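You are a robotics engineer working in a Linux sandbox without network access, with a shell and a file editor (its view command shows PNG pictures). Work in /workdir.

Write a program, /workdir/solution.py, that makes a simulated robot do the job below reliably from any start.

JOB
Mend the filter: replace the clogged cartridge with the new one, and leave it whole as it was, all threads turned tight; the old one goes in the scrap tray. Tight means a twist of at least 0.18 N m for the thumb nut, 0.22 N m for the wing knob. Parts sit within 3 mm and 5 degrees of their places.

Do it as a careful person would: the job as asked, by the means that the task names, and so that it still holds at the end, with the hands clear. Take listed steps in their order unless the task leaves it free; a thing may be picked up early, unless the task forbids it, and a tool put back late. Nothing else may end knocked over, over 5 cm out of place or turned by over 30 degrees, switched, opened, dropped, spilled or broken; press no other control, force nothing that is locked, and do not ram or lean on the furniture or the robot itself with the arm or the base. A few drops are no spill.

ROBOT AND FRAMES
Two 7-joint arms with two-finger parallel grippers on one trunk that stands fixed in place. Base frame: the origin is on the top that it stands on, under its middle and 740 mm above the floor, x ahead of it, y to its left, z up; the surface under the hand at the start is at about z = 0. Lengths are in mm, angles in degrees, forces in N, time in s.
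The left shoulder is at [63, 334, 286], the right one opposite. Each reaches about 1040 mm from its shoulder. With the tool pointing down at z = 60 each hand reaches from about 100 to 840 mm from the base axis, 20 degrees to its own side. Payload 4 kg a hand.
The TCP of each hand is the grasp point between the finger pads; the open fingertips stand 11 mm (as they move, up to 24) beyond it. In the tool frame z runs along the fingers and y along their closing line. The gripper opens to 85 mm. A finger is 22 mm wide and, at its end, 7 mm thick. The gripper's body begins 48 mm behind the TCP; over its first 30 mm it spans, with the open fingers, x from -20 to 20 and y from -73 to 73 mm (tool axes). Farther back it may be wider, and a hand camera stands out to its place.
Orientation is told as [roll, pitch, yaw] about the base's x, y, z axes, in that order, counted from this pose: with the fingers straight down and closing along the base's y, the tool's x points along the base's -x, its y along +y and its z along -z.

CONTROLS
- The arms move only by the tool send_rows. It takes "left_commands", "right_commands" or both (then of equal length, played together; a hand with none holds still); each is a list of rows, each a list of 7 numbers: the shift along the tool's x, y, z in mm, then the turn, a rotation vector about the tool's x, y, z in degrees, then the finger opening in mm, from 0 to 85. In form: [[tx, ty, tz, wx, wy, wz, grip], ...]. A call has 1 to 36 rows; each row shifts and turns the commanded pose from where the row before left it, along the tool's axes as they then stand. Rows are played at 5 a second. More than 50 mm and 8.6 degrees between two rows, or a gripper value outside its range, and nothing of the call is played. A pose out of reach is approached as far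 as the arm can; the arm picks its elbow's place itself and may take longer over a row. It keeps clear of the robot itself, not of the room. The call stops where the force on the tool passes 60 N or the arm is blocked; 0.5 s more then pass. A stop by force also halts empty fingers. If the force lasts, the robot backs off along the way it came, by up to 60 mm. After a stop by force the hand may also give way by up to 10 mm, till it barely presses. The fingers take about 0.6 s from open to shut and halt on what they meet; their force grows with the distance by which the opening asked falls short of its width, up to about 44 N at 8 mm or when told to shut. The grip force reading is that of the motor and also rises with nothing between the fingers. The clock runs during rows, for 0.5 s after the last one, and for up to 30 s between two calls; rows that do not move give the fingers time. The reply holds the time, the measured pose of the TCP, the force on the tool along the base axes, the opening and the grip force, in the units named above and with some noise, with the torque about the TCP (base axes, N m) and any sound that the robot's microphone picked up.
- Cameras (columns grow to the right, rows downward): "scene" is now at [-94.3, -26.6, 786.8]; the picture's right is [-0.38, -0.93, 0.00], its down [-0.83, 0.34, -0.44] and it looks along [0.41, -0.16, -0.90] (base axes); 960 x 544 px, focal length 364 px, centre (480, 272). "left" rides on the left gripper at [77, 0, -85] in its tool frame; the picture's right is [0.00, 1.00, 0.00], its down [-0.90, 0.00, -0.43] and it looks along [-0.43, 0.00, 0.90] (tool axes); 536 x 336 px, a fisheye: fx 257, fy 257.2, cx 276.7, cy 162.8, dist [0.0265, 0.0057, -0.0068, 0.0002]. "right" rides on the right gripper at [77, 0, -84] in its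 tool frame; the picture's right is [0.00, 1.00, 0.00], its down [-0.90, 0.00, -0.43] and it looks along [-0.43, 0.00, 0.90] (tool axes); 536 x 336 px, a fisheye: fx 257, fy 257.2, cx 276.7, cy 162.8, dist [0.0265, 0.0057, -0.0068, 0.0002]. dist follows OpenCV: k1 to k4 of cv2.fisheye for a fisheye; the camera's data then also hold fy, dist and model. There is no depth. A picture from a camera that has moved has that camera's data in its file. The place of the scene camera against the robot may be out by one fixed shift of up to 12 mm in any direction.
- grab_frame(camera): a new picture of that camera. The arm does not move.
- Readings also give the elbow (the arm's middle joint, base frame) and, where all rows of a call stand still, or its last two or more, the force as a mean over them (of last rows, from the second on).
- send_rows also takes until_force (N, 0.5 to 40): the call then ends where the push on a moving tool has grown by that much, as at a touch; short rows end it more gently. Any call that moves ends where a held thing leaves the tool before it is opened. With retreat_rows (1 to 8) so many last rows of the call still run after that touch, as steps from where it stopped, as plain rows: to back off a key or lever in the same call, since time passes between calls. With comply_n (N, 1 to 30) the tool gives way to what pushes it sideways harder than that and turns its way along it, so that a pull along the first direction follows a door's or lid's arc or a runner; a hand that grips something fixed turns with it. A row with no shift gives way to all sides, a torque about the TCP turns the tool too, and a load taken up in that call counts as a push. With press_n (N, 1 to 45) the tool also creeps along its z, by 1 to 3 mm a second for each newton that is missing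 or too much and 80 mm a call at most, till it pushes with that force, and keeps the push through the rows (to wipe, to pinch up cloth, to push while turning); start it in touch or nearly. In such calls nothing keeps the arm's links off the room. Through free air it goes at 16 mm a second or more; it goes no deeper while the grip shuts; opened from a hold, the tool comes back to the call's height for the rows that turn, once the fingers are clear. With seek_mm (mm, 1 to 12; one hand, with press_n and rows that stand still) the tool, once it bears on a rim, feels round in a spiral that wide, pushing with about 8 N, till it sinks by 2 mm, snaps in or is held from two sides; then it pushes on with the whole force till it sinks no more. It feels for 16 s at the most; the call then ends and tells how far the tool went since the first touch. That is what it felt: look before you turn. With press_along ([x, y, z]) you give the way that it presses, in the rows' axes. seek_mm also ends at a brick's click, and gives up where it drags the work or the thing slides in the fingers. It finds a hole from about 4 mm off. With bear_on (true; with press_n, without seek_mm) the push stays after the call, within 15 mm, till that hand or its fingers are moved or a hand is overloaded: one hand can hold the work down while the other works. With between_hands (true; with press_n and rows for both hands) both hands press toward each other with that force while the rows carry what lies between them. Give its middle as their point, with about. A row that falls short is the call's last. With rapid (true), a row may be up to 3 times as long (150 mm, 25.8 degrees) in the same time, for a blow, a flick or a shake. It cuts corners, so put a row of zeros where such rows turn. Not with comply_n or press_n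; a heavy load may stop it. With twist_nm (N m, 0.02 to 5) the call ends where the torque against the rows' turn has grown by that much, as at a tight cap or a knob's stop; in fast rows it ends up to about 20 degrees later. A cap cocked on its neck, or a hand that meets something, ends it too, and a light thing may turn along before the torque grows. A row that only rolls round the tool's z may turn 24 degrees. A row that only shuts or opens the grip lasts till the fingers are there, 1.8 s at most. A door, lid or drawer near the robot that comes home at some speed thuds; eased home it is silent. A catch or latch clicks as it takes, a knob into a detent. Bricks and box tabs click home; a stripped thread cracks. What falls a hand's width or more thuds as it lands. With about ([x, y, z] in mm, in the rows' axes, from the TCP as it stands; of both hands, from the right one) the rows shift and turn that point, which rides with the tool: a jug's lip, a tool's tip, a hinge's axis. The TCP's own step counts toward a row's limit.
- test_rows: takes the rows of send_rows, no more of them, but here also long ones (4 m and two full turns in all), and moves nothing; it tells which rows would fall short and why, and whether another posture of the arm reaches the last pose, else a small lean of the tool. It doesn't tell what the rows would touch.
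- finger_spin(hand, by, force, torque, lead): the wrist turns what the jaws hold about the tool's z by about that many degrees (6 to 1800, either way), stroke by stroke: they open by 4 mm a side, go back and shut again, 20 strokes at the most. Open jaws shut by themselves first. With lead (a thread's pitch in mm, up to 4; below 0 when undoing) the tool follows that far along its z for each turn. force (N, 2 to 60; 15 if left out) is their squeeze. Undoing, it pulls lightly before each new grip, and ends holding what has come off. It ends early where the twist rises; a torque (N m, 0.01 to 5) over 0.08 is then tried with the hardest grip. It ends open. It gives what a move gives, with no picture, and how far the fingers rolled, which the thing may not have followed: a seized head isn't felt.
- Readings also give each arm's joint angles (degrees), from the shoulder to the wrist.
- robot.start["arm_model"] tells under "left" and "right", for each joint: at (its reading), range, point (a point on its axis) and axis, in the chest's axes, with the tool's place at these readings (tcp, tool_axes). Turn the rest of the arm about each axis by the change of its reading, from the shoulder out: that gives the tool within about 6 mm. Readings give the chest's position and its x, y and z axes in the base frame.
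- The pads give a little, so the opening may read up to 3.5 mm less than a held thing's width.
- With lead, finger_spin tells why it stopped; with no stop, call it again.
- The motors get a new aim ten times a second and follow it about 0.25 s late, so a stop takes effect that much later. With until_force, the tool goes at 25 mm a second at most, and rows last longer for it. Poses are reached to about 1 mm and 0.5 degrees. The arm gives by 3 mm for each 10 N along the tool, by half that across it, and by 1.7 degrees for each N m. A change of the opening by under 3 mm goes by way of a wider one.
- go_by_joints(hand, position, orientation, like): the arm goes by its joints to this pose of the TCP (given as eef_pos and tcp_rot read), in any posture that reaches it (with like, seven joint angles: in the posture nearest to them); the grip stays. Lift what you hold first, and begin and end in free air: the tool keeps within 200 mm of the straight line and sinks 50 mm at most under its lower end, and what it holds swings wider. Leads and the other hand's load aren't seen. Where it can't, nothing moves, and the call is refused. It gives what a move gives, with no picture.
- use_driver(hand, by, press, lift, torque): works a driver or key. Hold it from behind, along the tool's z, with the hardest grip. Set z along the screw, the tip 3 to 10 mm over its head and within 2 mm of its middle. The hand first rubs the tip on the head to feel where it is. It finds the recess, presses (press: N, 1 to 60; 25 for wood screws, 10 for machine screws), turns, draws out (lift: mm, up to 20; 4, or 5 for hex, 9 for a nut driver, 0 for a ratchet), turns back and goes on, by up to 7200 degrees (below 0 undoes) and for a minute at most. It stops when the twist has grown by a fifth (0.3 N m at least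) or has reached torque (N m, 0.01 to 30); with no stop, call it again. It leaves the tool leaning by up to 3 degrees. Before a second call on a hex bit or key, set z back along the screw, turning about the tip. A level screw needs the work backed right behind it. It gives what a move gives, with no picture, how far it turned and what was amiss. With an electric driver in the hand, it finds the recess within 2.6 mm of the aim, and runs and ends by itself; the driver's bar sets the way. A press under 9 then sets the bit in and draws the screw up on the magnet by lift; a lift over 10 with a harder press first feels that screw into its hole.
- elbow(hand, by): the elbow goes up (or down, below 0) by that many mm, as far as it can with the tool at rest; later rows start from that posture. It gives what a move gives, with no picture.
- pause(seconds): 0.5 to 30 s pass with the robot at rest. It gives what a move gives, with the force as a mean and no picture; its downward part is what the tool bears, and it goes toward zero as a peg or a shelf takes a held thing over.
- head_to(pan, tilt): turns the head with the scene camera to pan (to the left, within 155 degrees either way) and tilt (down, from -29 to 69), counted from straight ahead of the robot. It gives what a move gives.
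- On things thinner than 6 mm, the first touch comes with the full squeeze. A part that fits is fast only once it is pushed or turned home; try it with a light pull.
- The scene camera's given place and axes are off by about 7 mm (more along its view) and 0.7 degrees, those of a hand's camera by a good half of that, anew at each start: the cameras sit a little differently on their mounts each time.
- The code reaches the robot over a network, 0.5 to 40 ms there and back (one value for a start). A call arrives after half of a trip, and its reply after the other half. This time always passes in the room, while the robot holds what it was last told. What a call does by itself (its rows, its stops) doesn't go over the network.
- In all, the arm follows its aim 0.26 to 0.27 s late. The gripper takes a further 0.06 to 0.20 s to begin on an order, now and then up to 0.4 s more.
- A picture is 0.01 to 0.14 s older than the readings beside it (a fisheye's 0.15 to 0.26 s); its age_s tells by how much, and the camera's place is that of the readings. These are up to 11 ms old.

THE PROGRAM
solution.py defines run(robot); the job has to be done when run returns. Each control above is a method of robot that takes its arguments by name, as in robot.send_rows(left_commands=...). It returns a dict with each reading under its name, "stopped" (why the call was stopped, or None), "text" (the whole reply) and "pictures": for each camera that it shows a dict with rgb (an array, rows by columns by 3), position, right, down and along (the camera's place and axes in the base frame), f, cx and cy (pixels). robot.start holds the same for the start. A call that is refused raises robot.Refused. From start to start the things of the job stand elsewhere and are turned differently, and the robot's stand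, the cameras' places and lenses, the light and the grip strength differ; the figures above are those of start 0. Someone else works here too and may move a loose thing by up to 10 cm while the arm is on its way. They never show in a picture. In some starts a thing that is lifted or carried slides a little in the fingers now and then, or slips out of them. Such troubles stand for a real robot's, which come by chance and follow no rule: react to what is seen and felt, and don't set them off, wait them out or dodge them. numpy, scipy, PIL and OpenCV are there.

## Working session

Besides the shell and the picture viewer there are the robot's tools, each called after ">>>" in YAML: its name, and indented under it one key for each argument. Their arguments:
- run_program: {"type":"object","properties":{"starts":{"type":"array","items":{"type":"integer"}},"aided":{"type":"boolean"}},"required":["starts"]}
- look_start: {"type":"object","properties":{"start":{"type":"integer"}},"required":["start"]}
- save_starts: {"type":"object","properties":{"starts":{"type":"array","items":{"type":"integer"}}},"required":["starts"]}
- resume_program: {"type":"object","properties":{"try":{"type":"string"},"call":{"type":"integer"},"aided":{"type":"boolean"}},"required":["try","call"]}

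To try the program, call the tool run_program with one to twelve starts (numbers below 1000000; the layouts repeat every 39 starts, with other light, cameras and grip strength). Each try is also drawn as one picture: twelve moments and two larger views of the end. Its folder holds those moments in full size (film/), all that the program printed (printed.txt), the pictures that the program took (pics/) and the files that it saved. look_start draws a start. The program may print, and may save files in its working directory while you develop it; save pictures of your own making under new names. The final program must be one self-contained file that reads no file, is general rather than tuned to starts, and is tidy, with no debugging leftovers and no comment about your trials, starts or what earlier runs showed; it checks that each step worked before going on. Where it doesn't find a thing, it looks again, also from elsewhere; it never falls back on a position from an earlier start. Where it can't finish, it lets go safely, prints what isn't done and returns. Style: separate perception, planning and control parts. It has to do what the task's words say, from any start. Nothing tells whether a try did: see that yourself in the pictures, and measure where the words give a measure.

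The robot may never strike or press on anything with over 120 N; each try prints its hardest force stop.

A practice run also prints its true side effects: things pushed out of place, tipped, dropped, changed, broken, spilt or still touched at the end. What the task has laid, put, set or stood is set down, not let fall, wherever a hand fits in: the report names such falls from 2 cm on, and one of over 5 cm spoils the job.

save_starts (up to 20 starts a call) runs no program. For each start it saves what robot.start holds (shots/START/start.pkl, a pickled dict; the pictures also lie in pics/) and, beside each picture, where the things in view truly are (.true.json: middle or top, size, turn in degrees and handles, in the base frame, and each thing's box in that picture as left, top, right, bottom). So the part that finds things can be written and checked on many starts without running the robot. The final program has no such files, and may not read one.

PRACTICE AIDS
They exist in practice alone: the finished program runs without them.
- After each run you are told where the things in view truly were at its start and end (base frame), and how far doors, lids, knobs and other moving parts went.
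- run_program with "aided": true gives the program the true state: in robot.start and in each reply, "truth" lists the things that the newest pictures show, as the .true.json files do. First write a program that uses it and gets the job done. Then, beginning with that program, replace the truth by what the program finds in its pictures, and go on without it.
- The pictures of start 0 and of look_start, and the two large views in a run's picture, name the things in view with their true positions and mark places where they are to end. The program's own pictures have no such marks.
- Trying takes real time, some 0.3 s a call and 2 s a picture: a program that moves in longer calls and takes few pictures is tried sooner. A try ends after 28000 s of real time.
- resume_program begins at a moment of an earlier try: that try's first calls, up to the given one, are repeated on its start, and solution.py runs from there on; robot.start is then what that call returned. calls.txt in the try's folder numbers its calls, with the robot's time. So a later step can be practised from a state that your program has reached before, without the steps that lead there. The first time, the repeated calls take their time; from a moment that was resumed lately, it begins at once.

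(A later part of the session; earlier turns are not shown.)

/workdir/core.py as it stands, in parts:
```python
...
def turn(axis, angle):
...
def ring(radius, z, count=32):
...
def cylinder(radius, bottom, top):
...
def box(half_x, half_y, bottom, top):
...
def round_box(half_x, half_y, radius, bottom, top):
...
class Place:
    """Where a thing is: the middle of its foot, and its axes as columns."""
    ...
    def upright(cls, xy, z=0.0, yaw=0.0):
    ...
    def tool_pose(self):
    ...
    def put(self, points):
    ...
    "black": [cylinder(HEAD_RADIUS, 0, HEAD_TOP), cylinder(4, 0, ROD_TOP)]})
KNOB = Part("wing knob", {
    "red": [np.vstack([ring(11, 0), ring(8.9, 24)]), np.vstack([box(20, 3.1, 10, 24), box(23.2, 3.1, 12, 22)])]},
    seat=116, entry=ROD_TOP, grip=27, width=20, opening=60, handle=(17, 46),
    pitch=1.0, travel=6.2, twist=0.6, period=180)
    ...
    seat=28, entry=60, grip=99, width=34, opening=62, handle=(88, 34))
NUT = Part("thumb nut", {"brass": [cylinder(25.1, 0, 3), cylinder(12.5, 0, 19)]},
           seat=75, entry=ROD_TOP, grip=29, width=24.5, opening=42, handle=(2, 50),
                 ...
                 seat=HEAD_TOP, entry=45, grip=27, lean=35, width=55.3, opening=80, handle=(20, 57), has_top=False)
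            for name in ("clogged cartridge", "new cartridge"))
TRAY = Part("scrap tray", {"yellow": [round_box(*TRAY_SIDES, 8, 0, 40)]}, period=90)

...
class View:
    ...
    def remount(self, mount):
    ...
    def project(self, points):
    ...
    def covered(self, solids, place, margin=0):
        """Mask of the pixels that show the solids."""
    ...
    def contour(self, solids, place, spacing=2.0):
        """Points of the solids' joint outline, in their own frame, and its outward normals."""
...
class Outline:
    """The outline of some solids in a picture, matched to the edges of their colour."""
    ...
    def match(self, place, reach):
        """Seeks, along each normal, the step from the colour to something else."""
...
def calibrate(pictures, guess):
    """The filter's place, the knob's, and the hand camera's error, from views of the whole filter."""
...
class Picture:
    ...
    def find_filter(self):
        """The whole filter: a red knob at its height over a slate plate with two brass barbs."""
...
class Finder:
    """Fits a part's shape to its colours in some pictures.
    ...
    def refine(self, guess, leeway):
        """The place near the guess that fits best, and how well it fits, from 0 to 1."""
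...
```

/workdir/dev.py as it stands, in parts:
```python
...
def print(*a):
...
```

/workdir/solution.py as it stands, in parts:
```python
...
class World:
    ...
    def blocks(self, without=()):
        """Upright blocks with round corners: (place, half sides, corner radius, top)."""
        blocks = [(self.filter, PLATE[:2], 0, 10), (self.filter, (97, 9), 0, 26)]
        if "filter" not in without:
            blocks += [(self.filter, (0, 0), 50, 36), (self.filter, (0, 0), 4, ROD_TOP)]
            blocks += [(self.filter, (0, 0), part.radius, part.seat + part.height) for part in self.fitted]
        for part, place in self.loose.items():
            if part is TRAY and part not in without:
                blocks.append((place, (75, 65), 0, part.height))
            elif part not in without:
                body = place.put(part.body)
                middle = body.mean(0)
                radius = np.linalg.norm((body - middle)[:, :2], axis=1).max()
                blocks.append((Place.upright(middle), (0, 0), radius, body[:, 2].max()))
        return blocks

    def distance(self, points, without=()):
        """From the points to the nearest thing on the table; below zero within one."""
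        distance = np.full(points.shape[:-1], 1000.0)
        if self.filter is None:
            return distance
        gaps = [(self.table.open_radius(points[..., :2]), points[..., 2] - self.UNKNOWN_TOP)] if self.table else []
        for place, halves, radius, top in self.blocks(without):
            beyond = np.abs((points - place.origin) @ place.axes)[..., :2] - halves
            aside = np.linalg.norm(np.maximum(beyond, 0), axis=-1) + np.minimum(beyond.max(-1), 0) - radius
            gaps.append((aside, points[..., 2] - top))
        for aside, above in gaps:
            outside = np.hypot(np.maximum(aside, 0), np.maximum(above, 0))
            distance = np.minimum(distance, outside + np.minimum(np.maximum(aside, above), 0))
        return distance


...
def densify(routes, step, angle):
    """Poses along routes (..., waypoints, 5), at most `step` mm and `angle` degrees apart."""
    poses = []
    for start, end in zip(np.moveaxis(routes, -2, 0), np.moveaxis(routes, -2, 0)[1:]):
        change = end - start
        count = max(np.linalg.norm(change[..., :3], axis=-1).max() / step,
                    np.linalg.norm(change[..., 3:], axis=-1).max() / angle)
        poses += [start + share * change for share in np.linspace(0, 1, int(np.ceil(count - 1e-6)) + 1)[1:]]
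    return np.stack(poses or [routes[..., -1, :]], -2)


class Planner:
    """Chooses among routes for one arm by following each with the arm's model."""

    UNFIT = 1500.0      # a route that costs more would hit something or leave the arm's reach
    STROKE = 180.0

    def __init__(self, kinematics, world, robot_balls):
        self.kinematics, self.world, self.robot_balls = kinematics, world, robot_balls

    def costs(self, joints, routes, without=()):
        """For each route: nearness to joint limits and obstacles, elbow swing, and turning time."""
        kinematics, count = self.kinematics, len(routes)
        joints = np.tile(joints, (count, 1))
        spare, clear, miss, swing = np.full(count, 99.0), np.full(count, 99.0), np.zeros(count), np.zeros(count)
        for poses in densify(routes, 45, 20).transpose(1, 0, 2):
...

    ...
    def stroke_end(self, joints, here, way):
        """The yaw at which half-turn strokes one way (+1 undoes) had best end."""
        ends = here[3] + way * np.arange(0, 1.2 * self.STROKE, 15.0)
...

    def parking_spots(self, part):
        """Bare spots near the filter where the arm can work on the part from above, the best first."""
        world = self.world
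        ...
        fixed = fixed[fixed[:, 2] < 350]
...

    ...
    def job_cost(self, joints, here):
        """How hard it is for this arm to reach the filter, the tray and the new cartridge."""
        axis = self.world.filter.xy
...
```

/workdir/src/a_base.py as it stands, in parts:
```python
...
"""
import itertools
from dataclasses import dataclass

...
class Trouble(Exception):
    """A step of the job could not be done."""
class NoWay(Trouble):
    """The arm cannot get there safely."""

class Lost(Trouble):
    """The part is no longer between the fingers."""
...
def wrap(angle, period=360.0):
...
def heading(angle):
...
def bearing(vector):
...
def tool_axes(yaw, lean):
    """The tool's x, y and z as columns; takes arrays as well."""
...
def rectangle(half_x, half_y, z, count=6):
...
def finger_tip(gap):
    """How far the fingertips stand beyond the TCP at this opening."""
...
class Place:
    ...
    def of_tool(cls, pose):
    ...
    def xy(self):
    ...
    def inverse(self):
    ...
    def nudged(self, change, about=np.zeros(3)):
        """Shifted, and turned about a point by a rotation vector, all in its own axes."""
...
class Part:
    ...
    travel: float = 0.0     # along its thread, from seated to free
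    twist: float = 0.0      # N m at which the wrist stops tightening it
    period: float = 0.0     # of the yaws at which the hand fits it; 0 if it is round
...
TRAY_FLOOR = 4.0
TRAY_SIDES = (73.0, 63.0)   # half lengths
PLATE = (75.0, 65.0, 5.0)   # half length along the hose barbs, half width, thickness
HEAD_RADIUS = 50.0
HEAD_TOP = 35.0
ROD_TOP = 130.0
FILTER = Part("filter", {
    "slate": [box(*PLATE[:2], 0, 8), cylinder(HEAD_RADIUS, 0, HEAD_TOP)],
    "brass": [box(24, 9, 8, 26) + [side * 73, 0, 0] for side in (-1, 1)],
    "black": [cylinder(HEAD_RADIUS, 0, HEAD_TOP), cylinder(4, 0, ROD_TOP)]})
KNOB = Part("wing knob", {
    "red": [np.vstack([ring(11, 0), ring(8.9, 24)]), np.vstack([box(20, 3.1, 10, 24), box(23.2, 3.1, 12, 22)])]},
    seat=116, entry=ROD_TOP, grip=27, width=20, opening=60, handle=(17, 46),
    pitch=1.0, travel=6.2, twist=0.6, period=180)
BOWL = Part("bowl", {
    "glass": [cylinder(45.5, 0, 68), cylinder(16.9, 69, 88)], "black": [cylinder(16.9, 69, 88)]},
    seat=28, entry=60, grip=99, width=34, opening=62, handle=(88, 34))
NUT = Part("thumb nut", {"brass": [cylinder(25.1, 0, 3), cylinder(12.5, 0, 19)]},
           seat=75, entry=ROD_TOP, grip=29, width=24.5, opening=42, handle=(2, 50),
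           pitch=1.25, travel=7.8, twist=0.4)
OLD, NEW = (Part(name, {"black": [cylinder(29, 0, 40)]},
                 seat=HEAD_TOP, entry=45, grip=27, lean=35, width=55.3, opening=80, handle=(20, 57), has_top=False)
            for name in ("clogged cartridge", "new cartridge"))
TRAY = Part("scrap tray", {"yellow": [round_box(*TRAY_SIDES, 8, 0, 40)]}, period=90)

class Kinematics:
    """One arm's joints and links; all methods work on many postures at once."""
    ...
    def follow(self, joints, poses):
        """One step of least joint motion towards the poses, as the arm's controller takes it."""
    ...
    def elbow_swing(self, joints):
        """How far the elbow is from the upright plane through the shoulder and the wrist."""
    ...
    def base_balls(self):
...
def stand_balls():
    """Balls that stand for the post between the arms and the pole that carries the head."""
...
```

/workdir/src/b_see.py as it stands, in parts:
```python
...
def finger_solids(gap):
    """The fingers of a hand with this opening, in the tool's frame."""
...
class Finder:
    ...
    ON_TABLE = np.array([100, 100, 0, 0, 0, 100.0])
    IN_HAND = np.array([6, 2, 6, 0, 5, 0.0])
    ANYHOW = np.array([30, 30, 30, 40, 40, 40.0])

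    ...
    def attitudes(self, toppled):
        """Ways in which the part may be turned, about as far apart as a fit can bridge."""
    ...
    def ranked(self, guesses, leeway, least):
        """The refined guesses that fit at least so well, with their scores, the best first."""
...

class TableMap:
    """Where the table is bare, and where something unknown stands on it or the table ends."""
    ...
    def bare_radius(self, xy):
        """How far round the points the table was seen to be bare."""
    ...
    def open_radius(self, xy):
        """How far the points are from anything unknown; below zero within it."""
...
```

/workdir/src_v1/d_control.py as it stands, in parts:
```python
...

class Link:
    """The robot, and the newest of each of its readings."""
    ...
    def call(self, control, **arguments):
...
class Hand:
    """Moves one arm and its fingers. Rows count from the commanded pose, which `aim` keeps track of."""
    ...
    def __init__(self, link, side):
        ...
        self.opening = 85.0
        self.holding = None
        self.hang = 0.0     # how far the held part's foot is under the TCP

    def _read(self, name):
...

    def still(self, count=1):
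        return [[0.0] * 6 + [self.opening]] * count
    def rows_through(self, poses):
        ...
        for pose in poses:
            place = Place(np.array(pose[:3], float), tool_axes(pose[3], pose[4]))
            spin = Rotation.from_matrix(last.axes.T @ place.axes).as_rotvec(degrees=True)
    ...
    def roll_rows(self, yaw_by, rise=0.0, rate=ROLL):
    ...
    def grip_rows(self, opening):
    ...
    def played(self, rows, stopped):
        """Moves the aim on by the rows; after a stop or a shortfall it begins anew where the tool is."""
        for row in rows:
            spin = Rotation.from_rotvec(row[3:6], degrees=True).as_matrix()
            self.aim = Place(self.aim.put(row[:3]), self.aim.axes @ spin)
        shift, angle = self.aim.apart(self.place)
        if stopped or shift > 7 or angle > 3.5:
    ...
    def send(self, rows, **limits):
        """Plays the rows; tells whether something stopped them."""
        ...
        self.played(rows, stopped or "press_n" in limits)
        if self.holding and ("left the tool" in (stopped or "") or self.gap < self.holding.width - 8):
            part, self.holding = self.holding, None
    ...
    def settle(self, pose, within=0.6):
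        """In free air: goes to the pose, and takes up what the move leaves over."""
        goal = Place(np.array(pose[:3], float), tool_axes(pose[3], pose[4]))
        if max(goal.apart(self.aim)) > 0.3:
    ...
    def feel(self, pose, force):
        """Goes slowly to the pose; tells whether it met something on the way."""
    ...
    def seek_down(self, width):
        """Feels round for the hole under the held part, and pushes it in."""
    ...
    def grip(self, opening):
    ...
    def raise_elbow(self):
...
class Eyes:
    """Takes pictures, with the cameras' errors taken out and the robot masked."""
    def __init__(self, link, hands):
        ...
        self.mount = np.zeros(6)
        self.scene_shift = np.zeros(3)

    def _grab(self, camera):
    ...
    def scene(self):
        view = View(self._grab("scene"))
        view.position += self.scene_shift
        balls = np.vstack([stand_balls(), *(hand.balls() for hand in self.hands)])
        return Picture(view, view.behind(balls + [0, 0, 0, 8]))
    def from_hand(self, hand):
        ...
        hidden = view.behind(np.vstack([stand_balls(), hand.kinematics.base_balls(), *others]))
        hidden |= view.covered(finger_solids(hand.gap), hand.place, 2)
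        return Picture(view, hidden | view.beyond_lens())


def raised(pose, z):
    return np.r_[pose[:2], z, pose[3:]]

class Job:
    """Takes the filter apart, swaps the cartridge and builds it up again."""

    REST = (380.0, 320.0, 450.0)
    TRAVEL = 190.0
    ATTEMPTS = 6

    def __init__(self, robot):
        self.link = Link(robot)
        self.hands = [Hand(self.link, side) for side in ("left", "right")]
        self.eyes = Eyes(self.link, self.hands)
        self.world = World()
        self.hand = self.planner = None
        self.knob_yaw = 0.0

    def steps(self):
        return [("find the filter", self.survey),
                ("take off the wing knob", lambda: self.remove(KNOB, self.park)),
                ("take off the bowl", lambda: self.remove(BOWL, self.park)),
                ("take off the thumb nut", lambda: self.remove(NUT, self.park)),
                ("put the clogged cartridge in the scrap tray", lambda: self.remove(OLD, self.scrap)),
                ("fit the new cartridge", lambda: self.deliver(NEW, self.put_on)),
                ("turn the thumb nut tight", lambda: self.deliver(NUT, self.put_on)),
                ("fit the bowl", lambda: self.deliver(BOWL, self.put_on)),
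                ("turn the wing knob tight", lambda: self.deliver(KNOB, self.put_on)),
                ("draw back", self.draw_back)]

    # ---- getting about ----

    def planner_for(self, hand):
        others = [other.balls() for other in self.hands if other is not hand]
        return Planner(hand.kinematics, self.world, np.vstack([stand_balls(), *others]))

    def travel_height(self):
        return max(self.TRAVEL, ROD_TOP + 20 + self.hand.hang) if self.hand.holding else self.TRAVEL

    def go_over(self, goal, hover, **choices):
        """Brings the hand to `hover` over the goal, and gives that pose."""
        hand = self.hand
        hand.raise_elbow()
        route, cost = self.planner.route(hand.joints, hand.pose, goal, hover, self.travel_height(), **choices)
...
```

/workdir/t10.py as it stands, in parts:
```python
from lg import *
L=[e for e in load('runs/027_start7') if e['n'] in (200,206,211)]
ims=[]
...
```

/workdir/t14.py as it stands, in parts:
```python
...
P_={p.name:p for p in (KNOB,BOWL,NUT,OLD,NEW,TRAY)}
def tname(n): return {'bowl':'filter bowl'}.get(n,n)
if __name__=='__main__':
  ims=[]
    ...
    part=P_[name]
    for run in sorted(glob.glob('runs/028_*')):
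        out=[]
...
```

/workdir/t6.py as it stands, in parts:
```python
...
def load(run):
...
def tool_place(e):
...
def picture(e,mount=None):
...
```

View /workdir/pics/m.png

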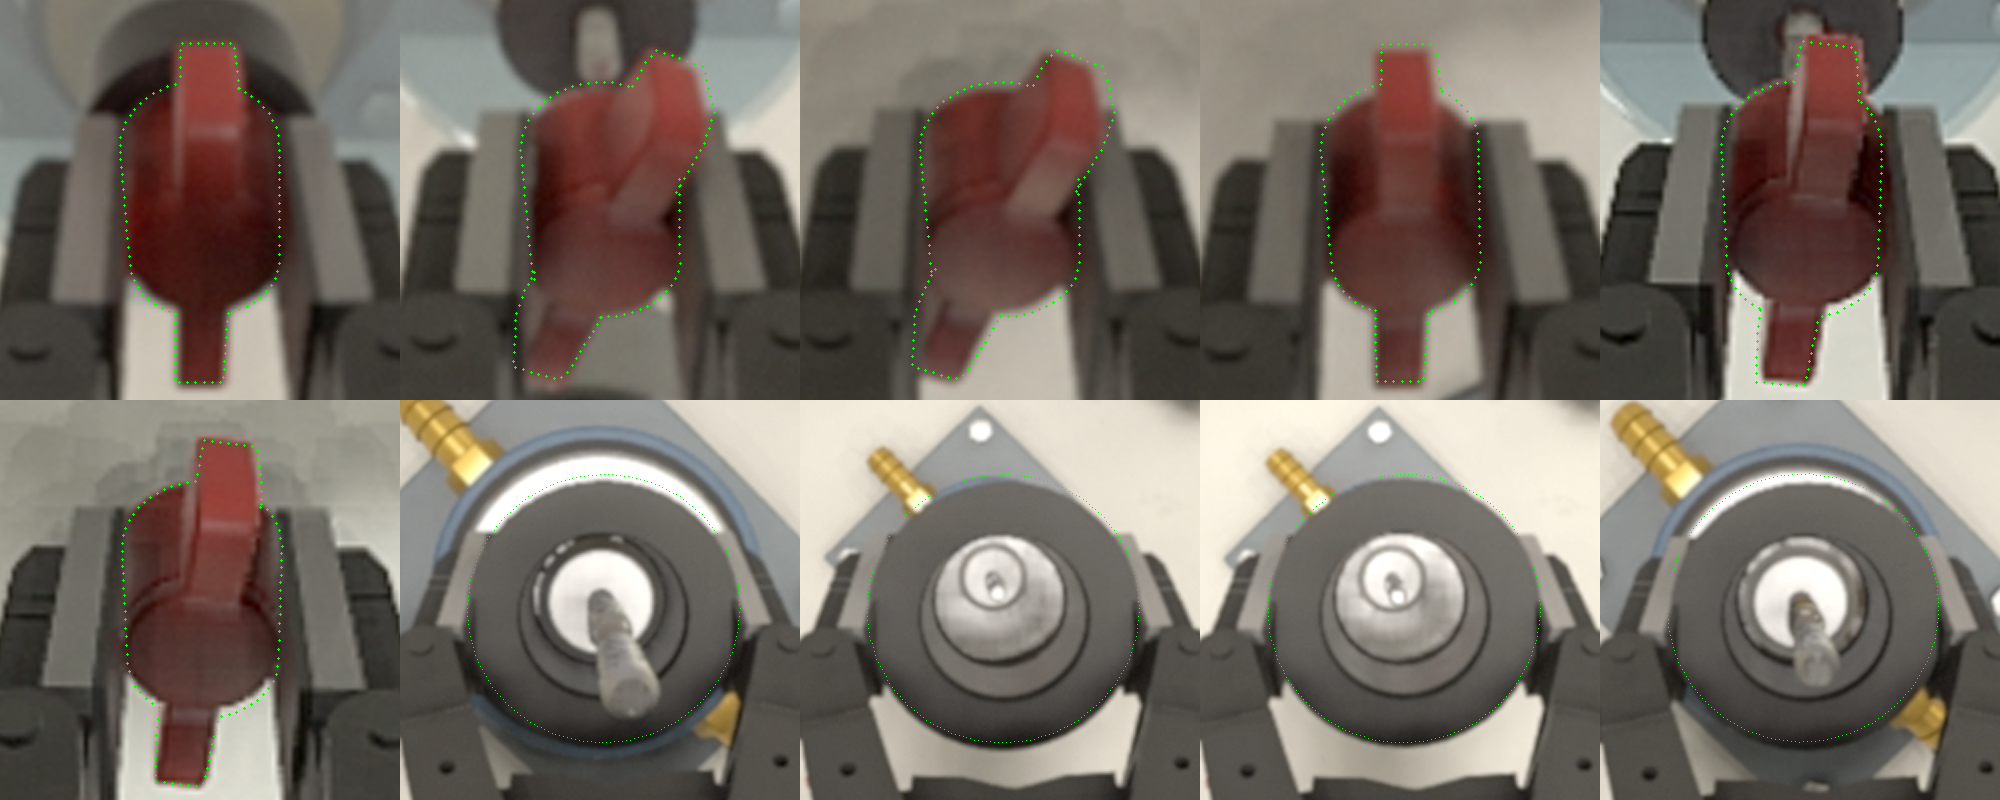

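```bash
cd /workdir && grep -h "it sank\|seek\|felt" runs/02*/debug.txt | cut -c1-260 | head -5; cat > t16.py <<'E'
from t14 import *
import core
from multiprocessing import Pool
def job(a):
    run,variants=a
    L=[e for e in load(run) if e['camera']!='scene']
    C=[e for e in L if e['where'].startswith('calib')]; T=C[-1]['truth']['wing knob']
    looks=[e for e in L if e['where'].startswith('look') and not e['held'] and e['part'] in P_ and e['part']!='scrap tray' and tname(e['part']) in e['truth'] and e['truth'][tname(e['part'])]['tilt']<2
           and np.linalg.norm(np.subtract(e['truth'][tname(e['part'])]['centre'],tool_place(e).origin)[:2])<15]
    Ps=[picture(e) for e in C]; Ls=[picture(e) for e in looks]
    g=Ps[0].find_filter(); res=[]
    for (hx,hy,t,dz) in variants:
        core.PLATE=(hx,hy,t); KNOB.seat=116+dz
        pl,k,m,q=calibrate(Ps,g); errs=[]
        for e,P in zip(looks,Ls):
            P.view.remount(m); part=P_[e['part']]; t_=e['truth'][tname(part.name)]
            f,sc=Finder(part,[P]).refine(Place.upright(t_['centre'],0,t_['yaw']),Finder.ON_TABLE)
            errs.append([list(P_).index(part.name),*((f.xy-t_['centre'][:2])@turn('z',tool_place(e).tool_pose[3])[:2,:2]),sc])
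        res.append((pl.xy-T['centre'][:2],m,q,errs))
    return res
if __name__=='__main__':
    V=eval(sys.argv[1]); runs=sorted(glob.glob('runs/028_*'))+['runs/027_start7','runs/027_start9']
    R=Pool(2).map(job,[(r,V) for r in runs])
    for i,v in enumerate(V):
        ax=np.array([r[i][0] for r in R]); m=np.array([r[i][1] for r in R]); E=np.vstack([r[i][3] for r in R])
        print(v,'axis rms %.2f'%np.sqrt((ax**2).sum(1).mean()),'q %.3f'%np.mean([r[i][2] for r in R]),'mount',m.mean(0).round(1),' '.join(f"{list(P_)[k][:4]} {E[E[:,0]==k,1].mean():+.1f}±{E[E[:,0]==k,1].std():.1f}({np.median(E[E[:,0]==k,3]):.2f})" for k in (0,1,2,4)))
E
time OMP_NUM_THREADS=1 python3 t16.py "[(75,65,5,0),(75,65,3,0),(75,65,4,0),(75,65,6,0),(74.5,64.5,5,0),(75,65,5,-1.5),(75,65,3,-1.5),(74,64,5,0),(74,64,6,0)]"
```

```text
    [call 236 send_rows] stopped=stopped in row 4 (right hand): it sank and bears again, or is held from two sides; the commanded pose is now the measured one heard=None []
    [call 240 send_rows] stopped=stopped in row 4 (left hand): it sank and bears again, or is held from two sides; the commanded pose is now the measured one heard=None []
(75, 65, 5, 0) axis rms 0.64 q 0.920 mount [-2.1  0.3 -1.4  0.1 -0.2  0.3] wing +0.2±0.3(0.79) bowl +1.5±0.6(0.66) thum +1.1±0.6(0.95) new  +0.9±0.3(0.98)
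(75, 65, 3, 0) axis rms 0.62 q 0.918 mount [-2.   0.8 -0.4 -0.  -0.2  0.3] wing +0.2±0.3(0.77) bowl +1.5±0.6(0.73) thum +1.1±0.5(0.95) new  +0.6±0.3(0.97)
(75, 65, 4, 0) axis rms 0.63 q 0.918 mount [-2.1  0.6 -0.9  0.1 -0.2  0.3] wing +0.2±0.3(0.78) bowl +1.5±0.6(0.68) thum +1.0±0.5(0.94) new  +0.7±0.3(0.97)
(75, 65, 6, 0) axis rms 0.65 q 0.916 mount [-2.   0.1 -1.9  0.2 -0.2  0.3] wing +0.2±0.3(0.79) bowl +1.5±0.6(0.66) thum +1.1±0.6(0.96) new  +1.1±0.4(0.98)
(74.5, 64.5, 5, 0) axis rms 0.63 q 0.913 mount [-2.1  0.4 -0.1  0.1 -0.2  0.3] wing +0.2±0.3(0.77) bowl +1.5±0.7(0.74) thum +1.1±0.5(0.94) new  +0.7±0.4(0.97)
(75, 65, 5, -1.5) axis rms 0.63 q 0.925 mount [-2.1 -0.9 -1.4  0.4 -0.2  0.3] wing -0.5±0.3(0.78) bowl +0.8±0.6(0.64) thum +0.4±0.6(0.95) new  +0.5±0.5(0.98)
(75, 65, 3, -1.5) axis rms 0.61 q 0.927 mount [-2.1 -0.5 -0.4  0.2 -0.2  0.3] wing -0.5±0.3(0.77) bowl +0.8±0.7(0.71) thum +0.4±0.5(0.94) new  +0.2±0.4(0.97)
(74, 64, 5, 0) axis rms 0.61 q 0.899 mount [-2.1  0.6  1.3  0.1 -0.2  0.3] wing +0.3±0.3(0.74) bowl +1.3±0.8(0.75) thum +1.1±0.5(0.92) new  +0.4±0.4(0.96)
(74, 64, 6, 0) axis rms 0.63 q 0.904 mount [-2.1  0.3  0.8  0.2 -0.2  0.3] wing +0.2±0.3(0.75) bowl +1.3±0.7(0.71) thum +1.2±0.5(0.93) new  +0.6±0.5(0.96)
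real	1m9.799s
user	2m7.142s
sys	0m1.110s
```

```bash
cd /workdir && cat > t17.py <<'E'
from t14 import *
import core
from multiprocessing import Pool
from scipy.optimize import minimize
def knob(p): return {'red':[np.vstack([ring(p[0],0),ring(p[1],p[2])]),np.vstack([box(p[3],p[4],p[5],p[6]),box(p[7],p[4],p[8],p[9])])]}
def bowl(p): return {'glass':[np.vstack([ring(p[0],0),ring(p[1],p[2]),ring(p[3],p[4])]),cylinder(p[5],p[6],p[7])],'black':[cylinder(p[5],p[6],p[7])]}
def nut(p): return {'brass':[cylinder(p[0],0,p[1]),cylinder(p[2],0,p[3])]}
def tray(p): return {'yellow':[np.vstack([round_box(p[0],p[1],p[2],0,1),round_box(p[3],p[4],p[2],p[5]-1,p[5])])]}
def cart(p): return {'black':[cylinder(p[0],0,p[1])]}
M={'wing knob':(knob,[11,8.9,24,20,3.1,10,24,23.2,12,22]),'bowl':(bowl,[45.5,45.5,66,42,70,16.9,70,88]),'thumb nut':(nut,[25.1,3,12.5,19]),'scrap tray':(tray,[73,63,8,73,63,40]),'new cartridge':(cart,[29,40])}
def data(name):
    D=[]
    for run in sorted(glob.glob('runs/028_*')):
        L=[e for e in load(run) if e['camera']!='scene']
        C=[e for e in L if e['where'].startswith('calib')]; Ps=[picture(e) for e in C]
        core.PLATE=(75,65,4); KNOB.seat=115
        m=calibrate(Ps,Ps[0].find_filter())[2]; KNOB.seat=116
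        k=0
        for e in L:
            t=e['truth'].get(tname(name))
            if not t or t['tilt']>1 or t['centre'][2]>50 or e['held']==name: continue
            P=picture(e,m); pl=Place.upright(t['centre'],0,t['yaw']); u=P.view.project(pl.put(P_[name].middle))
            if e['held']: P.hidden|=P.view.covered([cylinder(P_[e['held']].radius+3,-3,P_[e['held']].height+3)],Place.upright(tool_place(e).origin,tool_place(e).z-P_[e['held']].grip))
            if not(40<u[0]<500 and 30<u[1]<200) or np.linalg.norm(pl.origin-P.view.position)>(520 if name=='scrap tray' else 330): continue
            pl2,sc=Finder(P_[name],[P]).refine(pl,Finder.ON_TABLE)
            if sc>.45 and k<9: D.append((P,pl,run)); k+=1
    return D
def go(name):
    make,p0=M[name]; p0=np.array(p0,float); p=p0.copy(); D=data(name)
    keys=sorted({(r,*pl.xy) for _,pl,r in D}); off=np.zeros((len(keys),2)); idx=[keys.index((r,*pl.xy)) for _,pl,r in D]
    for reach in (3,2,2):
        T=[]
        for (P,pl,_),i in zip(D,idx):
            q=Place(pl.origin+[*off[i],0],pl.axes)
            for c,s in make(p).items():
                o=Outline(P,s,c,P.hidden); o.match(q,reach); T.append((P,pl,i,c,o.targets))
        def res(x):
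            r=[]; mk=make(x[:len(p)]); of=x[len(p):].reshape(-1,2)
            for P,pl,i,c,tg in T:
                q=Place(pl.origin+[*of[i],0],pl.axes); pts,n=P.view.contour(mk[c],q,1.5); u=P.view.project(q.put(pts))
                j=np.linalg.norm(tg[:,None]-u,axis=2).argmin(1); r.append(((u[j]-tg)*n[j]).sum(1))
            return np.concatenate(r+[(x[:len(p)]-p0)*.5,x[len(p):]*3])
        def jac(x):
            r0=res(x); return np.array([(res(x+.15*d)-r0)/.15 for d in np.eye(len(x))]).T
        x=np.r_[p,off.ravel()]
        for _ in range(2):
            r=res(x); w=(1+(r/.5)**2)**-.25; x=x-np.linalg.lstsq(jac(x)*w[:,None],r*w,rcond=None)[0]
        p,off=x[:len(p)],x[len(p):].reshape(-1,2)
    return f"{name} n={len(D)} {p.round(1)} med {np.median(abs(res(x))):.2f}"
if __name__=='__main__':
    for l in Pool(2).imap(go,list(M)): print(l,flush=True)
E
time OMP_NUM_THREADS=1 python3 t17.py
```

```text
wing knob n=35 [11.1  8.7 23.4 20.6  3.3  8.4 23.5 22.9 12.2 21.9] med 0.40
bowl n=14 [48.1 46.5 69.2 42.  72.1 16.6 69.9 88.8] med 0.30
thumb nut n=24 [25.   3.4 12.8 19. ] med 0.21
scrap tray n=30 [70.7 62.5  6.  73.7 63.8 38.8] med 0.46
new cartridge n=29 [28.8 40.3] med 0.21
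real	0m56.269s
user	1m41.280s
sys	0m1.429s
```

```bash
cd /workdir && python3 - <<'E'
s=open('src/a_base.py').read()
s=s.replace('''"red": [np.vstack([ring(11, 0), ring(8.9, 24)]), np.vstack([box(20, 3.1, 10, 24), box(23.2, 3.1, 12, 22)])]},''',
'''"red": [np.vstack([ring(11.1, 0), ring(8.7, 23)]), np.vstack([box(20.6, 3.3, 8, 23), box(23, 3.3, 12, 21.4)])]},''')
s=s.replace('''    "glass": [cylinder(45.5, 0, 68), cylinder(16.9, 69, 88)], "black": [cylinder(16.9, 69, 88)]},''',
'''    "glass": [np.vstack([ring(47.5, 0), ring(46.4, 69), ring(42, 72)]), cylinder(16.7, 70, 88.5)],
    "black": [cylinder(16.7, 70, 88.5)]},''')
s=s.replace('[cylinder(25.1, 0, 3), cylinder(12.5, 0, 19)]','[cylinder(25, 0, 3.3), cylinder(12.7, 0, 19)]').replace('[cylinder(29, 0, 40)]','[cylinder(28.9, 0, 40)]')
s=s.replace('TRAY_SIDES = (73.0, 63.0)','TRAY_SIDES = (73.0, 63.5)').replace('round_box(*TRAY_SIDES, 8, 0, 40)','round_box(*TRAY_SIDES, 6, 0, 39)').replace('PLATE = (75.0, 65.0, 5.0)','PLATE = (75.0, 65.0, 4.0)')
s=s.replace('twist=0.6, period','twist=0.22, period').replace('twist=0.4)','twist=0.18)').replace('# N m at which the wrist stops tightening it','# N m from which it is tight')
open('src/a_base.py','w').write(s)
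s=open('src/b_see.py').read()
s=s.replace('''    IN_HAND = np.array([6, 2, 6, 0, 5, 0.0])
''','')
open('src/b_see.py','w').write(s)
E
cat > src/c_plan.py <<'E'


# ======================================================================================
# Planning
# ======================================================================================

class World:
    """What is known of the things. A part that is held, or lost, has no place."""

    UNKNOWN_TOP = 275.0

    def __init__(self):
        self.filter = None
        self.table = None
        self.places = {}
        self.last_known = {}
        self.tight = set()

    def lose(self, part, xy=None):
        place = self.places.pop(part, None)
        self.last_known[part] = place.xy if xy is None else xy

    def things(self, without=None):
        """Everything that is known, with its place."""
        return [(FILTER, self.filter)] + [(part, place) for part, place in self.places.items() if part is not without]

    def on_rod(self, part):
        place = self.places[part]
        return np.linalg.norm(place.xy - self.filter.xy) < 5 and place.tilt < 8

    def is_fitted(self, part):
        seated = self.on_rod(part) and self.places[part].z < part.seat + 3
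        return seated and (part in self.tight or not part.pitch)

    def is_parked(self, part):
        place = self.places[part]
        return place.tilt < 8 and place.z < 3 and self.distance(place.origin, (part,)) > part.radius + 30

    def is_scrapped(self, part):
        middle = self.places[TRAY].inverse.put(self.places[part].put(part.middle))
        return (np.abs(middle[:2]) < np.subtract(TRAY_SIDES, 15)).all() and middle[2] < TRAY.height

    def may_rest_at(self, point):
        """Whether a loose part can lie there: on the table, or higher up on the filter."""
        apart = np.linalg.norm(point[:2] - self.filter.xy)
        if point[2] > 0:
            return apart < HEAD_RADIUS + 10
        return apart < 650 and (self.table is None or self.table.open_radius(point[:2]) > -40)

    def blocks(self, without=()):
        """Upright blocks with round corners: (place, half sides, corner radius, top).
        Leaving out the filter leaves out all that is on its rod, but not its plate and barbs."""
        blocks = [(self.filter, PLATE[:2], 0, 10), (self.filter, (97, 9), 0, 26)]
        if FILTER not in without:
            blocks += [(self.filter, (0, 0), HEAD_RADIUS, HEAD_TOP), (self.filter, (0, 0), 4, ROD_TOP)]
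        for part, place in self.places.items():
            if part in without or FILTER in without and self.on_rod(part):
                continue
            points, middle = place.put(part.points), place.put(part.middle)
            radius = np.linalg.norm((points - middle)[:, :2], axis=1).max()
            shape = (TRAY_SIDES, 0) if part is TRAY else ((0, 0), radius)
            blocks.append((Place.upright(middle, 0, place.yaw), *shape, points[:, 2].max()))
        return blocks

    def distance(self, points, without=()):
        """From the points to the nearest thing on the table; below zero within one."""
        distance = np.full(points.shape[:-1], 1000.0)
        if self.filter is None:
            return distance
        gaps = [(self.table.open_radius(points[..., :2]), points[..., 2] - self.UNKNOWN_TOP)] if self.table else []
        for place, halves, radius, top in self.blocks(without):
            beyond = np.abs((points - place.origin) @ place.axes)[..., :2] - halves
            aside = np.linalg.norm(np.maximum(beyond, 0), axis=-1) + np.minimum(beyond.max(-1), 0) - radius
            gaps.append((aside, points[..., 2] - top))
        for aside, above in gaps:
            outside = np.hypot(np.maximum(aside, 0), np.maximum(above, 0))
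            distance = np.minimum(distance, outside + np.minimum(np.maximum(aside, above), 0))
        return distance


TRAY_LEANS = (OLD.lean, OLD.lean + 10, OLD.lean + 20)   # leaning farther reaches farther


def raised(pose, z):
    return np.r_[pose[:2], z, pose[3:]]


def densify(routes, step, angle):
    """Poses along routes (..., waypoints, 5), at most `step` mm and `angle` degrees apart."""
    poses = []
    for start, end in zip(np.moveaxis(routes, -2, 0), np.moveaxis(routes, -2, 0)[1:]):
        change = end - start
        count = max(np.linalg.norm(change[..., :3], axis=-1).max() / step,
                    np.linalg.norm(change[..., 3:], axis=-1).max() / angle)
        poses += [start + share * change for share in np.linspace(0, 1, int(np.ceil(count - 1e-6)) + 1)[1:]]
    return np.stack(poses or [routes[..., -1, :]], -2)


def approaches(here, goal, leans=(0,), yaw=0.0, period=0.0, point=(0, 0, 0)):
    """Poses that bring a point of the tool to the goal, at each lean and each yaw that fits."""
    first = here[3] + (wrap(yaw - here[3], period) if period else 0.0)
    yaws = first + np.arange(-360, 361, period or 15.0)
    yaws, leans = (grid.ravel() for grid in np.meshgrid(yaws[np.abs(yaws - here[3]) < 340], leans))
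    return np.c_[goal - tool_axes(yaws, leans) @ np.array(point, float), yaws, leans]


def usual_grasps(here, part, place):
    return approaches(here, [*place.xy, place.z + part.grip], (part.lean,), place.yaw, part.period)


def righting_lean(place, poses):
    """The lean at which a part, taken at these poses, comes upright."""
    axis = place.axes[:, 2]
    by = np.degrees(np.arctan2(-heading(poses[..., 3]) @ axis[:2], axis[2]))
    return poses[..., 4] + wrap(by - 30) + 30


def releasing_lean(part, righting):
    """As near to the righting lean as the table lets the hand come."""
    return np.clip(righting, -30, 65 if part.grip < 50 else 80)


def recovering_grasps(here, part, place):
    """Grasps for a part that lies anyhow, each one's penalty, and the opening that they need.
    The fingers close across the part's axis, so that a change of lean stands it up."""
    toppled = place.tilt > 50
    height, width = part.handle if toppled else (part.grip, part.width)
    tip = finger_tip(width)
    yaw = place.yaw + 90 * toppled if part.period and abs(place.tilt - 90) > 60 else bearing(place.axes[:, 2])
    period = 180.0 if part.period or abs(place.tilt - 90) < 80 else 0.0
    poses = approaches(here, place.put([0, 0, height]), np.union1d([-40, -30, -15, 0, 15, 45, 60], [35]),
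                       yaw, period, (0, 0, tip - 9 if toppled else 0))
    lean, ground = np.radians(poses[:, 4]), max(place.put(part.points)[:, 2].min(), 0.0)
    poses[:, 2] = np.maximum(poses[:, 2], ground + 1.5 + tip * np.cos(lean) + 11 * np.abs(np.sin(lean)))
    righting = righting_lean(place, poses)
    if not toppled:
        return poses, 6 * np.abs(righting - part.lean), part.opening
    left_over = np.abs(righting - releasing_lean(part, righting))
    too_wide = (2 * part.radius > 85) * np.maximum(np.abs(righting) - 95, 0)
    return poses, 0.5 * np.abs(righting) + 8 * np.maximum(left_over - 15, 0) + 200 * too_wide, min(width + 26, 85)


class Planner:
    """Chooses among routes for one arm by following each with the arm's model."""

    UNFIT = 6000.0      # a route that costs more would hit something or leave the arm's reach
    STROKE = 180.0

    def __init__(self, kinematics, world, robot_balls):
        self.kinematics, self.world, self.robot_balls = kinematics, world, robot_balls

    def costs(self, joints, routes, without=()):
        """For each route: nearness to joint limits and obstacles, elbow swing, and turning time."""
        kinematics, count = self.kinematics, len(routes)
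        joints = np.tile(joints, (count, 1))
        spare, clear, miss, swing = np.full(count, 99.0), np.full(count, 99.0), np.zeros(count), np.zeros(count)
        for poses in densify(routes, 45, 20).transpose(1, 0, 2):
            joints = kinematics.follow(kinematics.follow(joints, poses), poses)
            tcp, balls = kinematics.balls(joints)
            room = np.minimum(joints - kinematics.limits[:, 0], kinematics.limits[:, 1] - joints)
            bent_wrist = joints[:, 5] * np.sign(kinematics.zero[5]) + 5
            spare = np.minimum.reduce([spare, bent_wrist, (room * [1, 1, 1, 3, 1, 1.5, 1]).min(1)])
            miss = np.maximum(miss, np.linalg.norm(tcp - poses[:, :3], axis=1))
            clear = np.minimum(clear, self._clearance(balls, without))
            swing = np.maximum(swing, np.abs(kinematics.elbow_swing(joints)))
        turning = np.abs(np.diff(routes[..., 3:], axis=1)).sum((1, 2))
        return (4 * np.maximum(20 - spare, 0) ** 2 + 0.5 * np.maximum(35 - clear, 0) ** 2
                + 60 * np.maximum(-clear, 0) + 200 * np.maximum(miss - 3, 0)
                + 0.01 * np.maximum(swing - 100, 0) ** 2 + 0.1 * turning
                + joints ** 2 @ [0.001, 0, 0.001, 0, 0.005, 0, 0.003])

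    def joints_after(self, joints, route):
        joints = joints[None]
        for pose in densify(route, 20, 8):
            joints = self.kinematics.follow(self.kinematics.follow(joints, pose[None]), pose[None])
        return joints[0]

    def _clearance(self, balls, without):
        centres, radii, hand = balls[..., :3], balls[..., 3], len(Kinematics.HAND)
        gaps = [self.world.distance(centres, without) - radii, centres[:, 4:, 2] - radii[:, 4:] + 15]
        for own, others in ((balls, self.robot_balls), (balls[:, :hand], self.kinematics.base_balls())):
            between = np.linalg.norm(own[..., None, :3] - others[:, :3], axis=-1) - own[..., 3:] - others[:, 3]
            gaps.append(between.min(-1) - 10)
        return np.concatenate(gaps, 1).min(1)

    def route(self, joints, here, ends, travel, without=(), penalties=None):
        """The best way up to `travel`, across, and down to one of the end poses, and its cost.
        Without penalties, the first of the ends has the lean that is liked best."""
        penalties = 8 * np.abs(ends[:, 4] - ends[0, 4]) if penalties is None else penalties
        start = raised(here, max(here[2], travel))
        keeps = (1, 0) if abs(here[4]) + np.abs(ends[:, 4]).max() > 5 else (1,)
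        overs = [raised(end, max(end[2], travel)) for end in ends]
        routes = np.array([[here, start, (start + over) / 2 * [1, 1, 1, 1, keep], over, end]
                           for end, over in zip(ends, overs) for keep in keeps])
        costs = self.costs(joints, routes, without) + np.repeat(penalties, len(keeps))
        return routes[costs.argmin()], costs.min()

    def stroke_end(self, joints, here, way):
        """The yaw at which half-turn strokes one way (+1 undoes) had best end."""
        ends = here[3] + way * np.arange(0, 1.2 * self.STROKE, 15.0)
        routes = np.array([[here] + [[*here[:3], end - way * back, 0] for back in (0, self.STROKE, self.STROKE / 2)]
                           for end in ends])
        return ends[self.costs(joints, routes, (FILTER,)).argmin()]

    def parking_spots(self, part):
        """Bare spots near the filter where the arm can work on the part from above, the best first."""
        world = self.world
        spots = np.vstack([world.filter.xy + radius * heading(np.arange(0, 360, 10.0))
                           for radius in np.arange(130, 460, 20)])
        low, high = (np.c_[spots, np.full(len(spots), z)] for z in (0.0, 85.0))
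        fixed = np.vstack([self.robot_balls, self.kinematics.base_balls()])
        fixed = fixed[fixed[:, 2] < 350]
        from_robot = (np.linalg.norm(spots[:, None] - fixed[:, :2], axis=-1) - fixed[:, 3]).min(1)
        reach = np.linalg.norm(spots - self.kinematics.shoulder[:2], axis=1)
        shortfalls = [part.radius + 55 - world.distance(low), part.radius + 70 - world.distance(high),
                      130 - from_robot, 130 - world.table.open_radius(spots), 330 - reach, reach - 640,
                      100 - spots[:, 0], 3 * (part.radius + 25 - world.table.bare_radius(spots))]
        costs = np.linalg.norm(spots - world.filter.xy, axis=1) + 4 * np.maximum(shortfalls, 0).sum(0)
        return spots[np.argsort(costs)]

    def parking(self, joints, here, part, z, lean, travel, shunned):
        """The poses for setting the part down at the best spot that the arm gets to with ease."""
        tried, taken = [], list(shunned)
        for spot in self.parking_spots(part):
            if all(np.linalg.norm(spot - other) > 70 for other in taken):
                ends = approaches(here, [*spot, z], (lean,))
                tried.append((self.route(joints, here, ends, travel)[1], ends))
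                taken.append(spot)
                if tried[-1][0] < 150 or len(tried) == 8:
                    break
        return min(tried, key=lambda pair: pair[0])[1]

    def job_cost(self, joints, here):
        """How hard it is for this arm to reach the filter, the tray and the new cartridge."""
        places = self.world.places
        route, total = self.route(joints, here, usual_grasps(here, NUT, places[NUT]), 300, (FILTER,))
        joints, here = self.joints_after(joints, route), route[-1]
        total = 4 * total + self.route(joints, here, usual_grasps(here, OLD, places[OLD]), 190, (FILTER,))[1]
        for part, leans in ((TRAY, TRAY_LEANS), (NEW, (NEW.lean,))):
            if part in places:
                ends = approaches(here, [*places[part].xy, NEW.grip], leans)
                total += self.route(joints, here, ends, 190, (part, FILTER))[1]
        return total
E
python3 - <<'E'
s=open('/workdir/src/d_control.py').read()
a=s.index('class Lost(Trouble)'); b=s.index('class Link:')
s=s[:a]+s[b:]
s=s.replace('''        self.holding = None
        self.hang = 0.0     # how far the held part's foot is under the TCP
''','''        self.holding = None
        self.held = None    # the place of the held part in the tool's frame
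''')
s=s.replace('''    def still(self, count=1):''','''    def hold(self, part, place):
        self.holding, self.held = part, self.place.inverse @ place

    def hang(self, lean):
        """How far the held part, or a fingertip, is under the TCP at this lean."""
        points = np.vstack([self.held.put(self.holding.points), rectangle(11, 0, finger_tip(self.gap))])
        return -(points @ tool_axes(0, lean)[2]).min()

    def still(self, count=1):''')
s=s.replace("place = Place(np.array(pose[:3], float), tool_axes(pose[3], pose[4]))","place = Place.of_tool(pose)").replace("goal = Place(np.array(pose[:3], float), tool_axes(pose[3], pose[4]))","goal = Place.of_tool(pose)")
s=s.replace('''            spin = Rotation.from_rotvec(row[3:6], degrees=True).as_matrix()
            self.aim = Place(self.aim.put(row[:3]), self.aim.axes @ spin)
''','''            self.aim = self.aim.nudged(np.array(row[:6]))
''')
s=s.replace('''self.gap < self.holding.width - 8):''','''self.gap < 8):''')
s=s.replace('''        hidden |= view.covered(finger_solids(hand.gap), hand.place, 2)
''','''        hidden |= view.covered(finger_solids(hand.gap), hand.place, 2)
        if hand.holding:
            hidden |= view.covered(hand.holding.solids, hand.place @ hand.held, 8)
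''')
a=s.index('def raised(pose, z)')
s=s[:a]+'''class Job:
    """Takes the filter apart, swaps the cartridge and builds it up again."""

    REST = (380.0, 320.0, 450.0)
    TRAVEL = 190.0
    MOVES = 24                      # at the most, for one step of the job
    CLOSE_LOOK = (-48, 0, 176)      # points of the tool's frame that its camera sees well
    WIDE_LOOK = (25, 0, 300)

    def __init__(self, robot):
        self.link = Link(robot)
        self.hands = [Hand(self.link, side) for side in ("left", "right")]
        self.eyes = Eyes(self.link, self.hands)
        self.world = World()
        self.hand = self.planner = None
        self.failed_poses = []

    def steps(self):
        world = self.world
        return [("find the filter", self.survey),
                ("take off the wing knob", lambda: self.bring(KNOB, self.park, world.is_parked)),
                ("take off the bowl", lambda: self.bring(BOWL, self.park, world.is_parked)),
                ("take off the thumb nut", lambda: self.bring(NUT, self.park, world.is_parked)),
                ("put the clogged cartridge in the scrap tray", lambda: self.bring(OLD, self.scrap, world.is_scrapped)),
                ("fit the new cartridge", lambda: self.bring(NEW, self.put_on, world.is_fitted)),
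                ("turn the thumb nut tight", lambda: self.bring(NUT, self.put_on, world.is_fitted)),
                ("fit the bowl", lambda: self.bring(BOWL, self.put_on, world.is_fitted)),
                ("turn the wing knob tight", lambda: self.bring(KNOB, self.put_on, world.is_fitted)),
                ("draw back", self.draw_back)]

    def bring(self, part, put, is_done):
        """Does what comes next for the part, wherever it has got to, till it is where it belongs."""
        hand, world = self.hand, self.world
        for _ in range(self.MOVES):
            try:
                if hand.holding:
                    put(part)
                elif part not in world.places:
                    self.search(part)
                    if not (is_done(part) or world.on_rod(part)):
                        self.recover(part)
                elif is_done(part):
                    return
                elif world.on_rod(part):
                    self.take_off(part)
                else:
                    self.pick_up(part)
            except Lost as loss:
                print(f"  {loss}")
                world.lose(part, hand.position[:2])
                hand.grip(part.opening)
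                self.rise(self.TRAVEL, 20)
        raise Trouble(f"the {part.name} could not be brought to its place")

    def let_go(self):
        """After a failure: sets down what is held and takes the hand away."""
        if self.hand.holding:
            self.park(self.hand.holding)
        self.hand.grip(max(self.hand.opening, min(self.hand.gap + 12, 85)))
        self.draw_back()

    # ---- getting about ----

    def planner_for(self, hand):
        others = [other.balls() for other in self.hands if other is not hand]
        return Planner(hand.kinematics, self.world, np.vstack([stand_balls(), *others]))

    def travel_height(self):
        """At this height, what the hand holds clears the rod at any lean."""
        hand = self.hand
        hangs = [hand.hang(lean) for lean in range(-45, 91, 15)] if hand.holding else [0.0]
        return max(self.TRAVEL, ROD_TOP + 15 + max(hangs))

    def go_over(self, ends, hover=0.0, without=(), penalties=None):
        """Brings the hand to the height `hover` over the best of the end poses, and gives that end."""
        hand = self.hand
        penalties = 8 * np.abs(ends[:, 4] - ends[0, 4]) if penalties is None else penalties
        for failed in self.failed_poses:
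            alike = np.abs(np.c_[ends[:, :3] - failed[:3], wrap(ends[:, 3:] - failed[3:])]) < [20, 20, 20, 25, 12]
            penalties = penalties + 400 * alike.all(1)
        hand.raise_elbow()
        route, cost = self.planner.route(hand.joints, hand.pose, ends, self.travel_height(), without, penalties)
        print(f"  route to {np.round(route[-1])} cost {cost:.0f}")
        if cost > Planner.UNFIT:
            raise NoWay("there is no safe way for the arm")
        hover = raised(route[-1], max(hover, route[-1, 2]))
        hand.follow([*route[:-1], hover])
        hand.settle(hover, 1.5)
        return route[-1]

    def rise(self, z, step=Hand.STEP):
        if self.hand.position[2] < z:
            self.hand.follow([raised(self.hand.pose, z)], step)

    def way_to_rest(self, hand, planner):
        goal = np.array(self.REST) * [1, np.sign(hand.kinematics.shoulder[1]), 1]
        return planner.route(hand.joints, hand.pose, approaches(hand.pose, goal), 340)[0]

    def rest_both(self):
        paths = [hand.path(self.way_to_rest(hand, Planner(hand.kinematics, self.world, stand_balls())), Hand.STEP)
                 for hand in self.hands]
        for first in range(0, max(map(len, paths)), Hand.ROWS):
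            indices = np.arange(first, min(first + Hand.ROWS, max(map(len, paths))))
            rows = {f"{hand.side}_commands": hand.rows_through(path[np.minimum(indices, len(path) - 1)])
                    for hand, path in zip(self.hands, paths)}
            if self.link.call("send_rows", **rows)["stopped"]:
                raise Trouble("the arms were stopped on their way up")
            for hand in self.hands:
                hand.played(rows[f"{hand.side}_commands"], False)

    def draw_back(self):
        self.rise(self.TRAVEL + 40)
        self.hand.follow(self.way_to_rest(self.hand, self.planner))

    # ---- finding things ----

    def survey(self):
        """Finds the filter, the tray and the new cartridge, and chooses the arm that does the job."""
        world = self.world
        self.rest_both()
        for pan in (0, 45, -45, 90, -90):
            self.link.call("head_to", pan=pan, tilt=60)
            scene = self.eyes.scene()
            found = scene.find_filter()
            if found:
                break
        else:
            raise Trouble("the filter is nowhere in sight")
        self.note_filter(found, found.yaw)
        self.map_table(scene)
        self.hand = min(self.hands, key=lambda hand: self.planner_for(hand).job_cost(hand.joints, hand.pose))
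        self.planner = self.planner_for(self.hand)
        self.calibrate()
        scene.view.position += world.filter.origin - found.origin
        self.map_table(scene)
        if TRAY not in world.places:
            self.find_tray()
        if NEW not in world.places:
            self.search(NEW)
        world.table = TableMap(scene, world.things(), world.filter.xy)

    def note_filter(self, place, knob_yaw):
        self.world.filter = place
        self.world.places = {part: Place.upright(place.xy, part.seat, knob_yaw) for part in (OLD, NUT, BOWL, KNOB)}

    def map_table(self, scene):
        world = self.world
        world.table = None
        for part in (TRAY, NEW):
            finder = Finder(part, [scene], world.things())
            fits = finder.ranked(finder.guesses(world.may_rest_at), Finder.ON_TABLE, 0.4)
            print(f"  scene: {part.name}", [(place.xy.round(), round(score, 2)) for place, score in fits])
            if fits:
                world.places[part] = fits[0][0]
        world.table = TableMap(scene, world.things(), world.filter.xy)

    def calibrate(self):
        """Looks at the filter from several sides, which gives its axis and the hand camera's error."""
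        hand = self.hand
        pose = self.go_over(approaches(hand.pose, [*self.world.filter.xy, 195]), 270, (FILTER,))
        pictures = [self.eyes.from_hand(hand)]
        guess = pictures[0].find_filter() or self.world.filter
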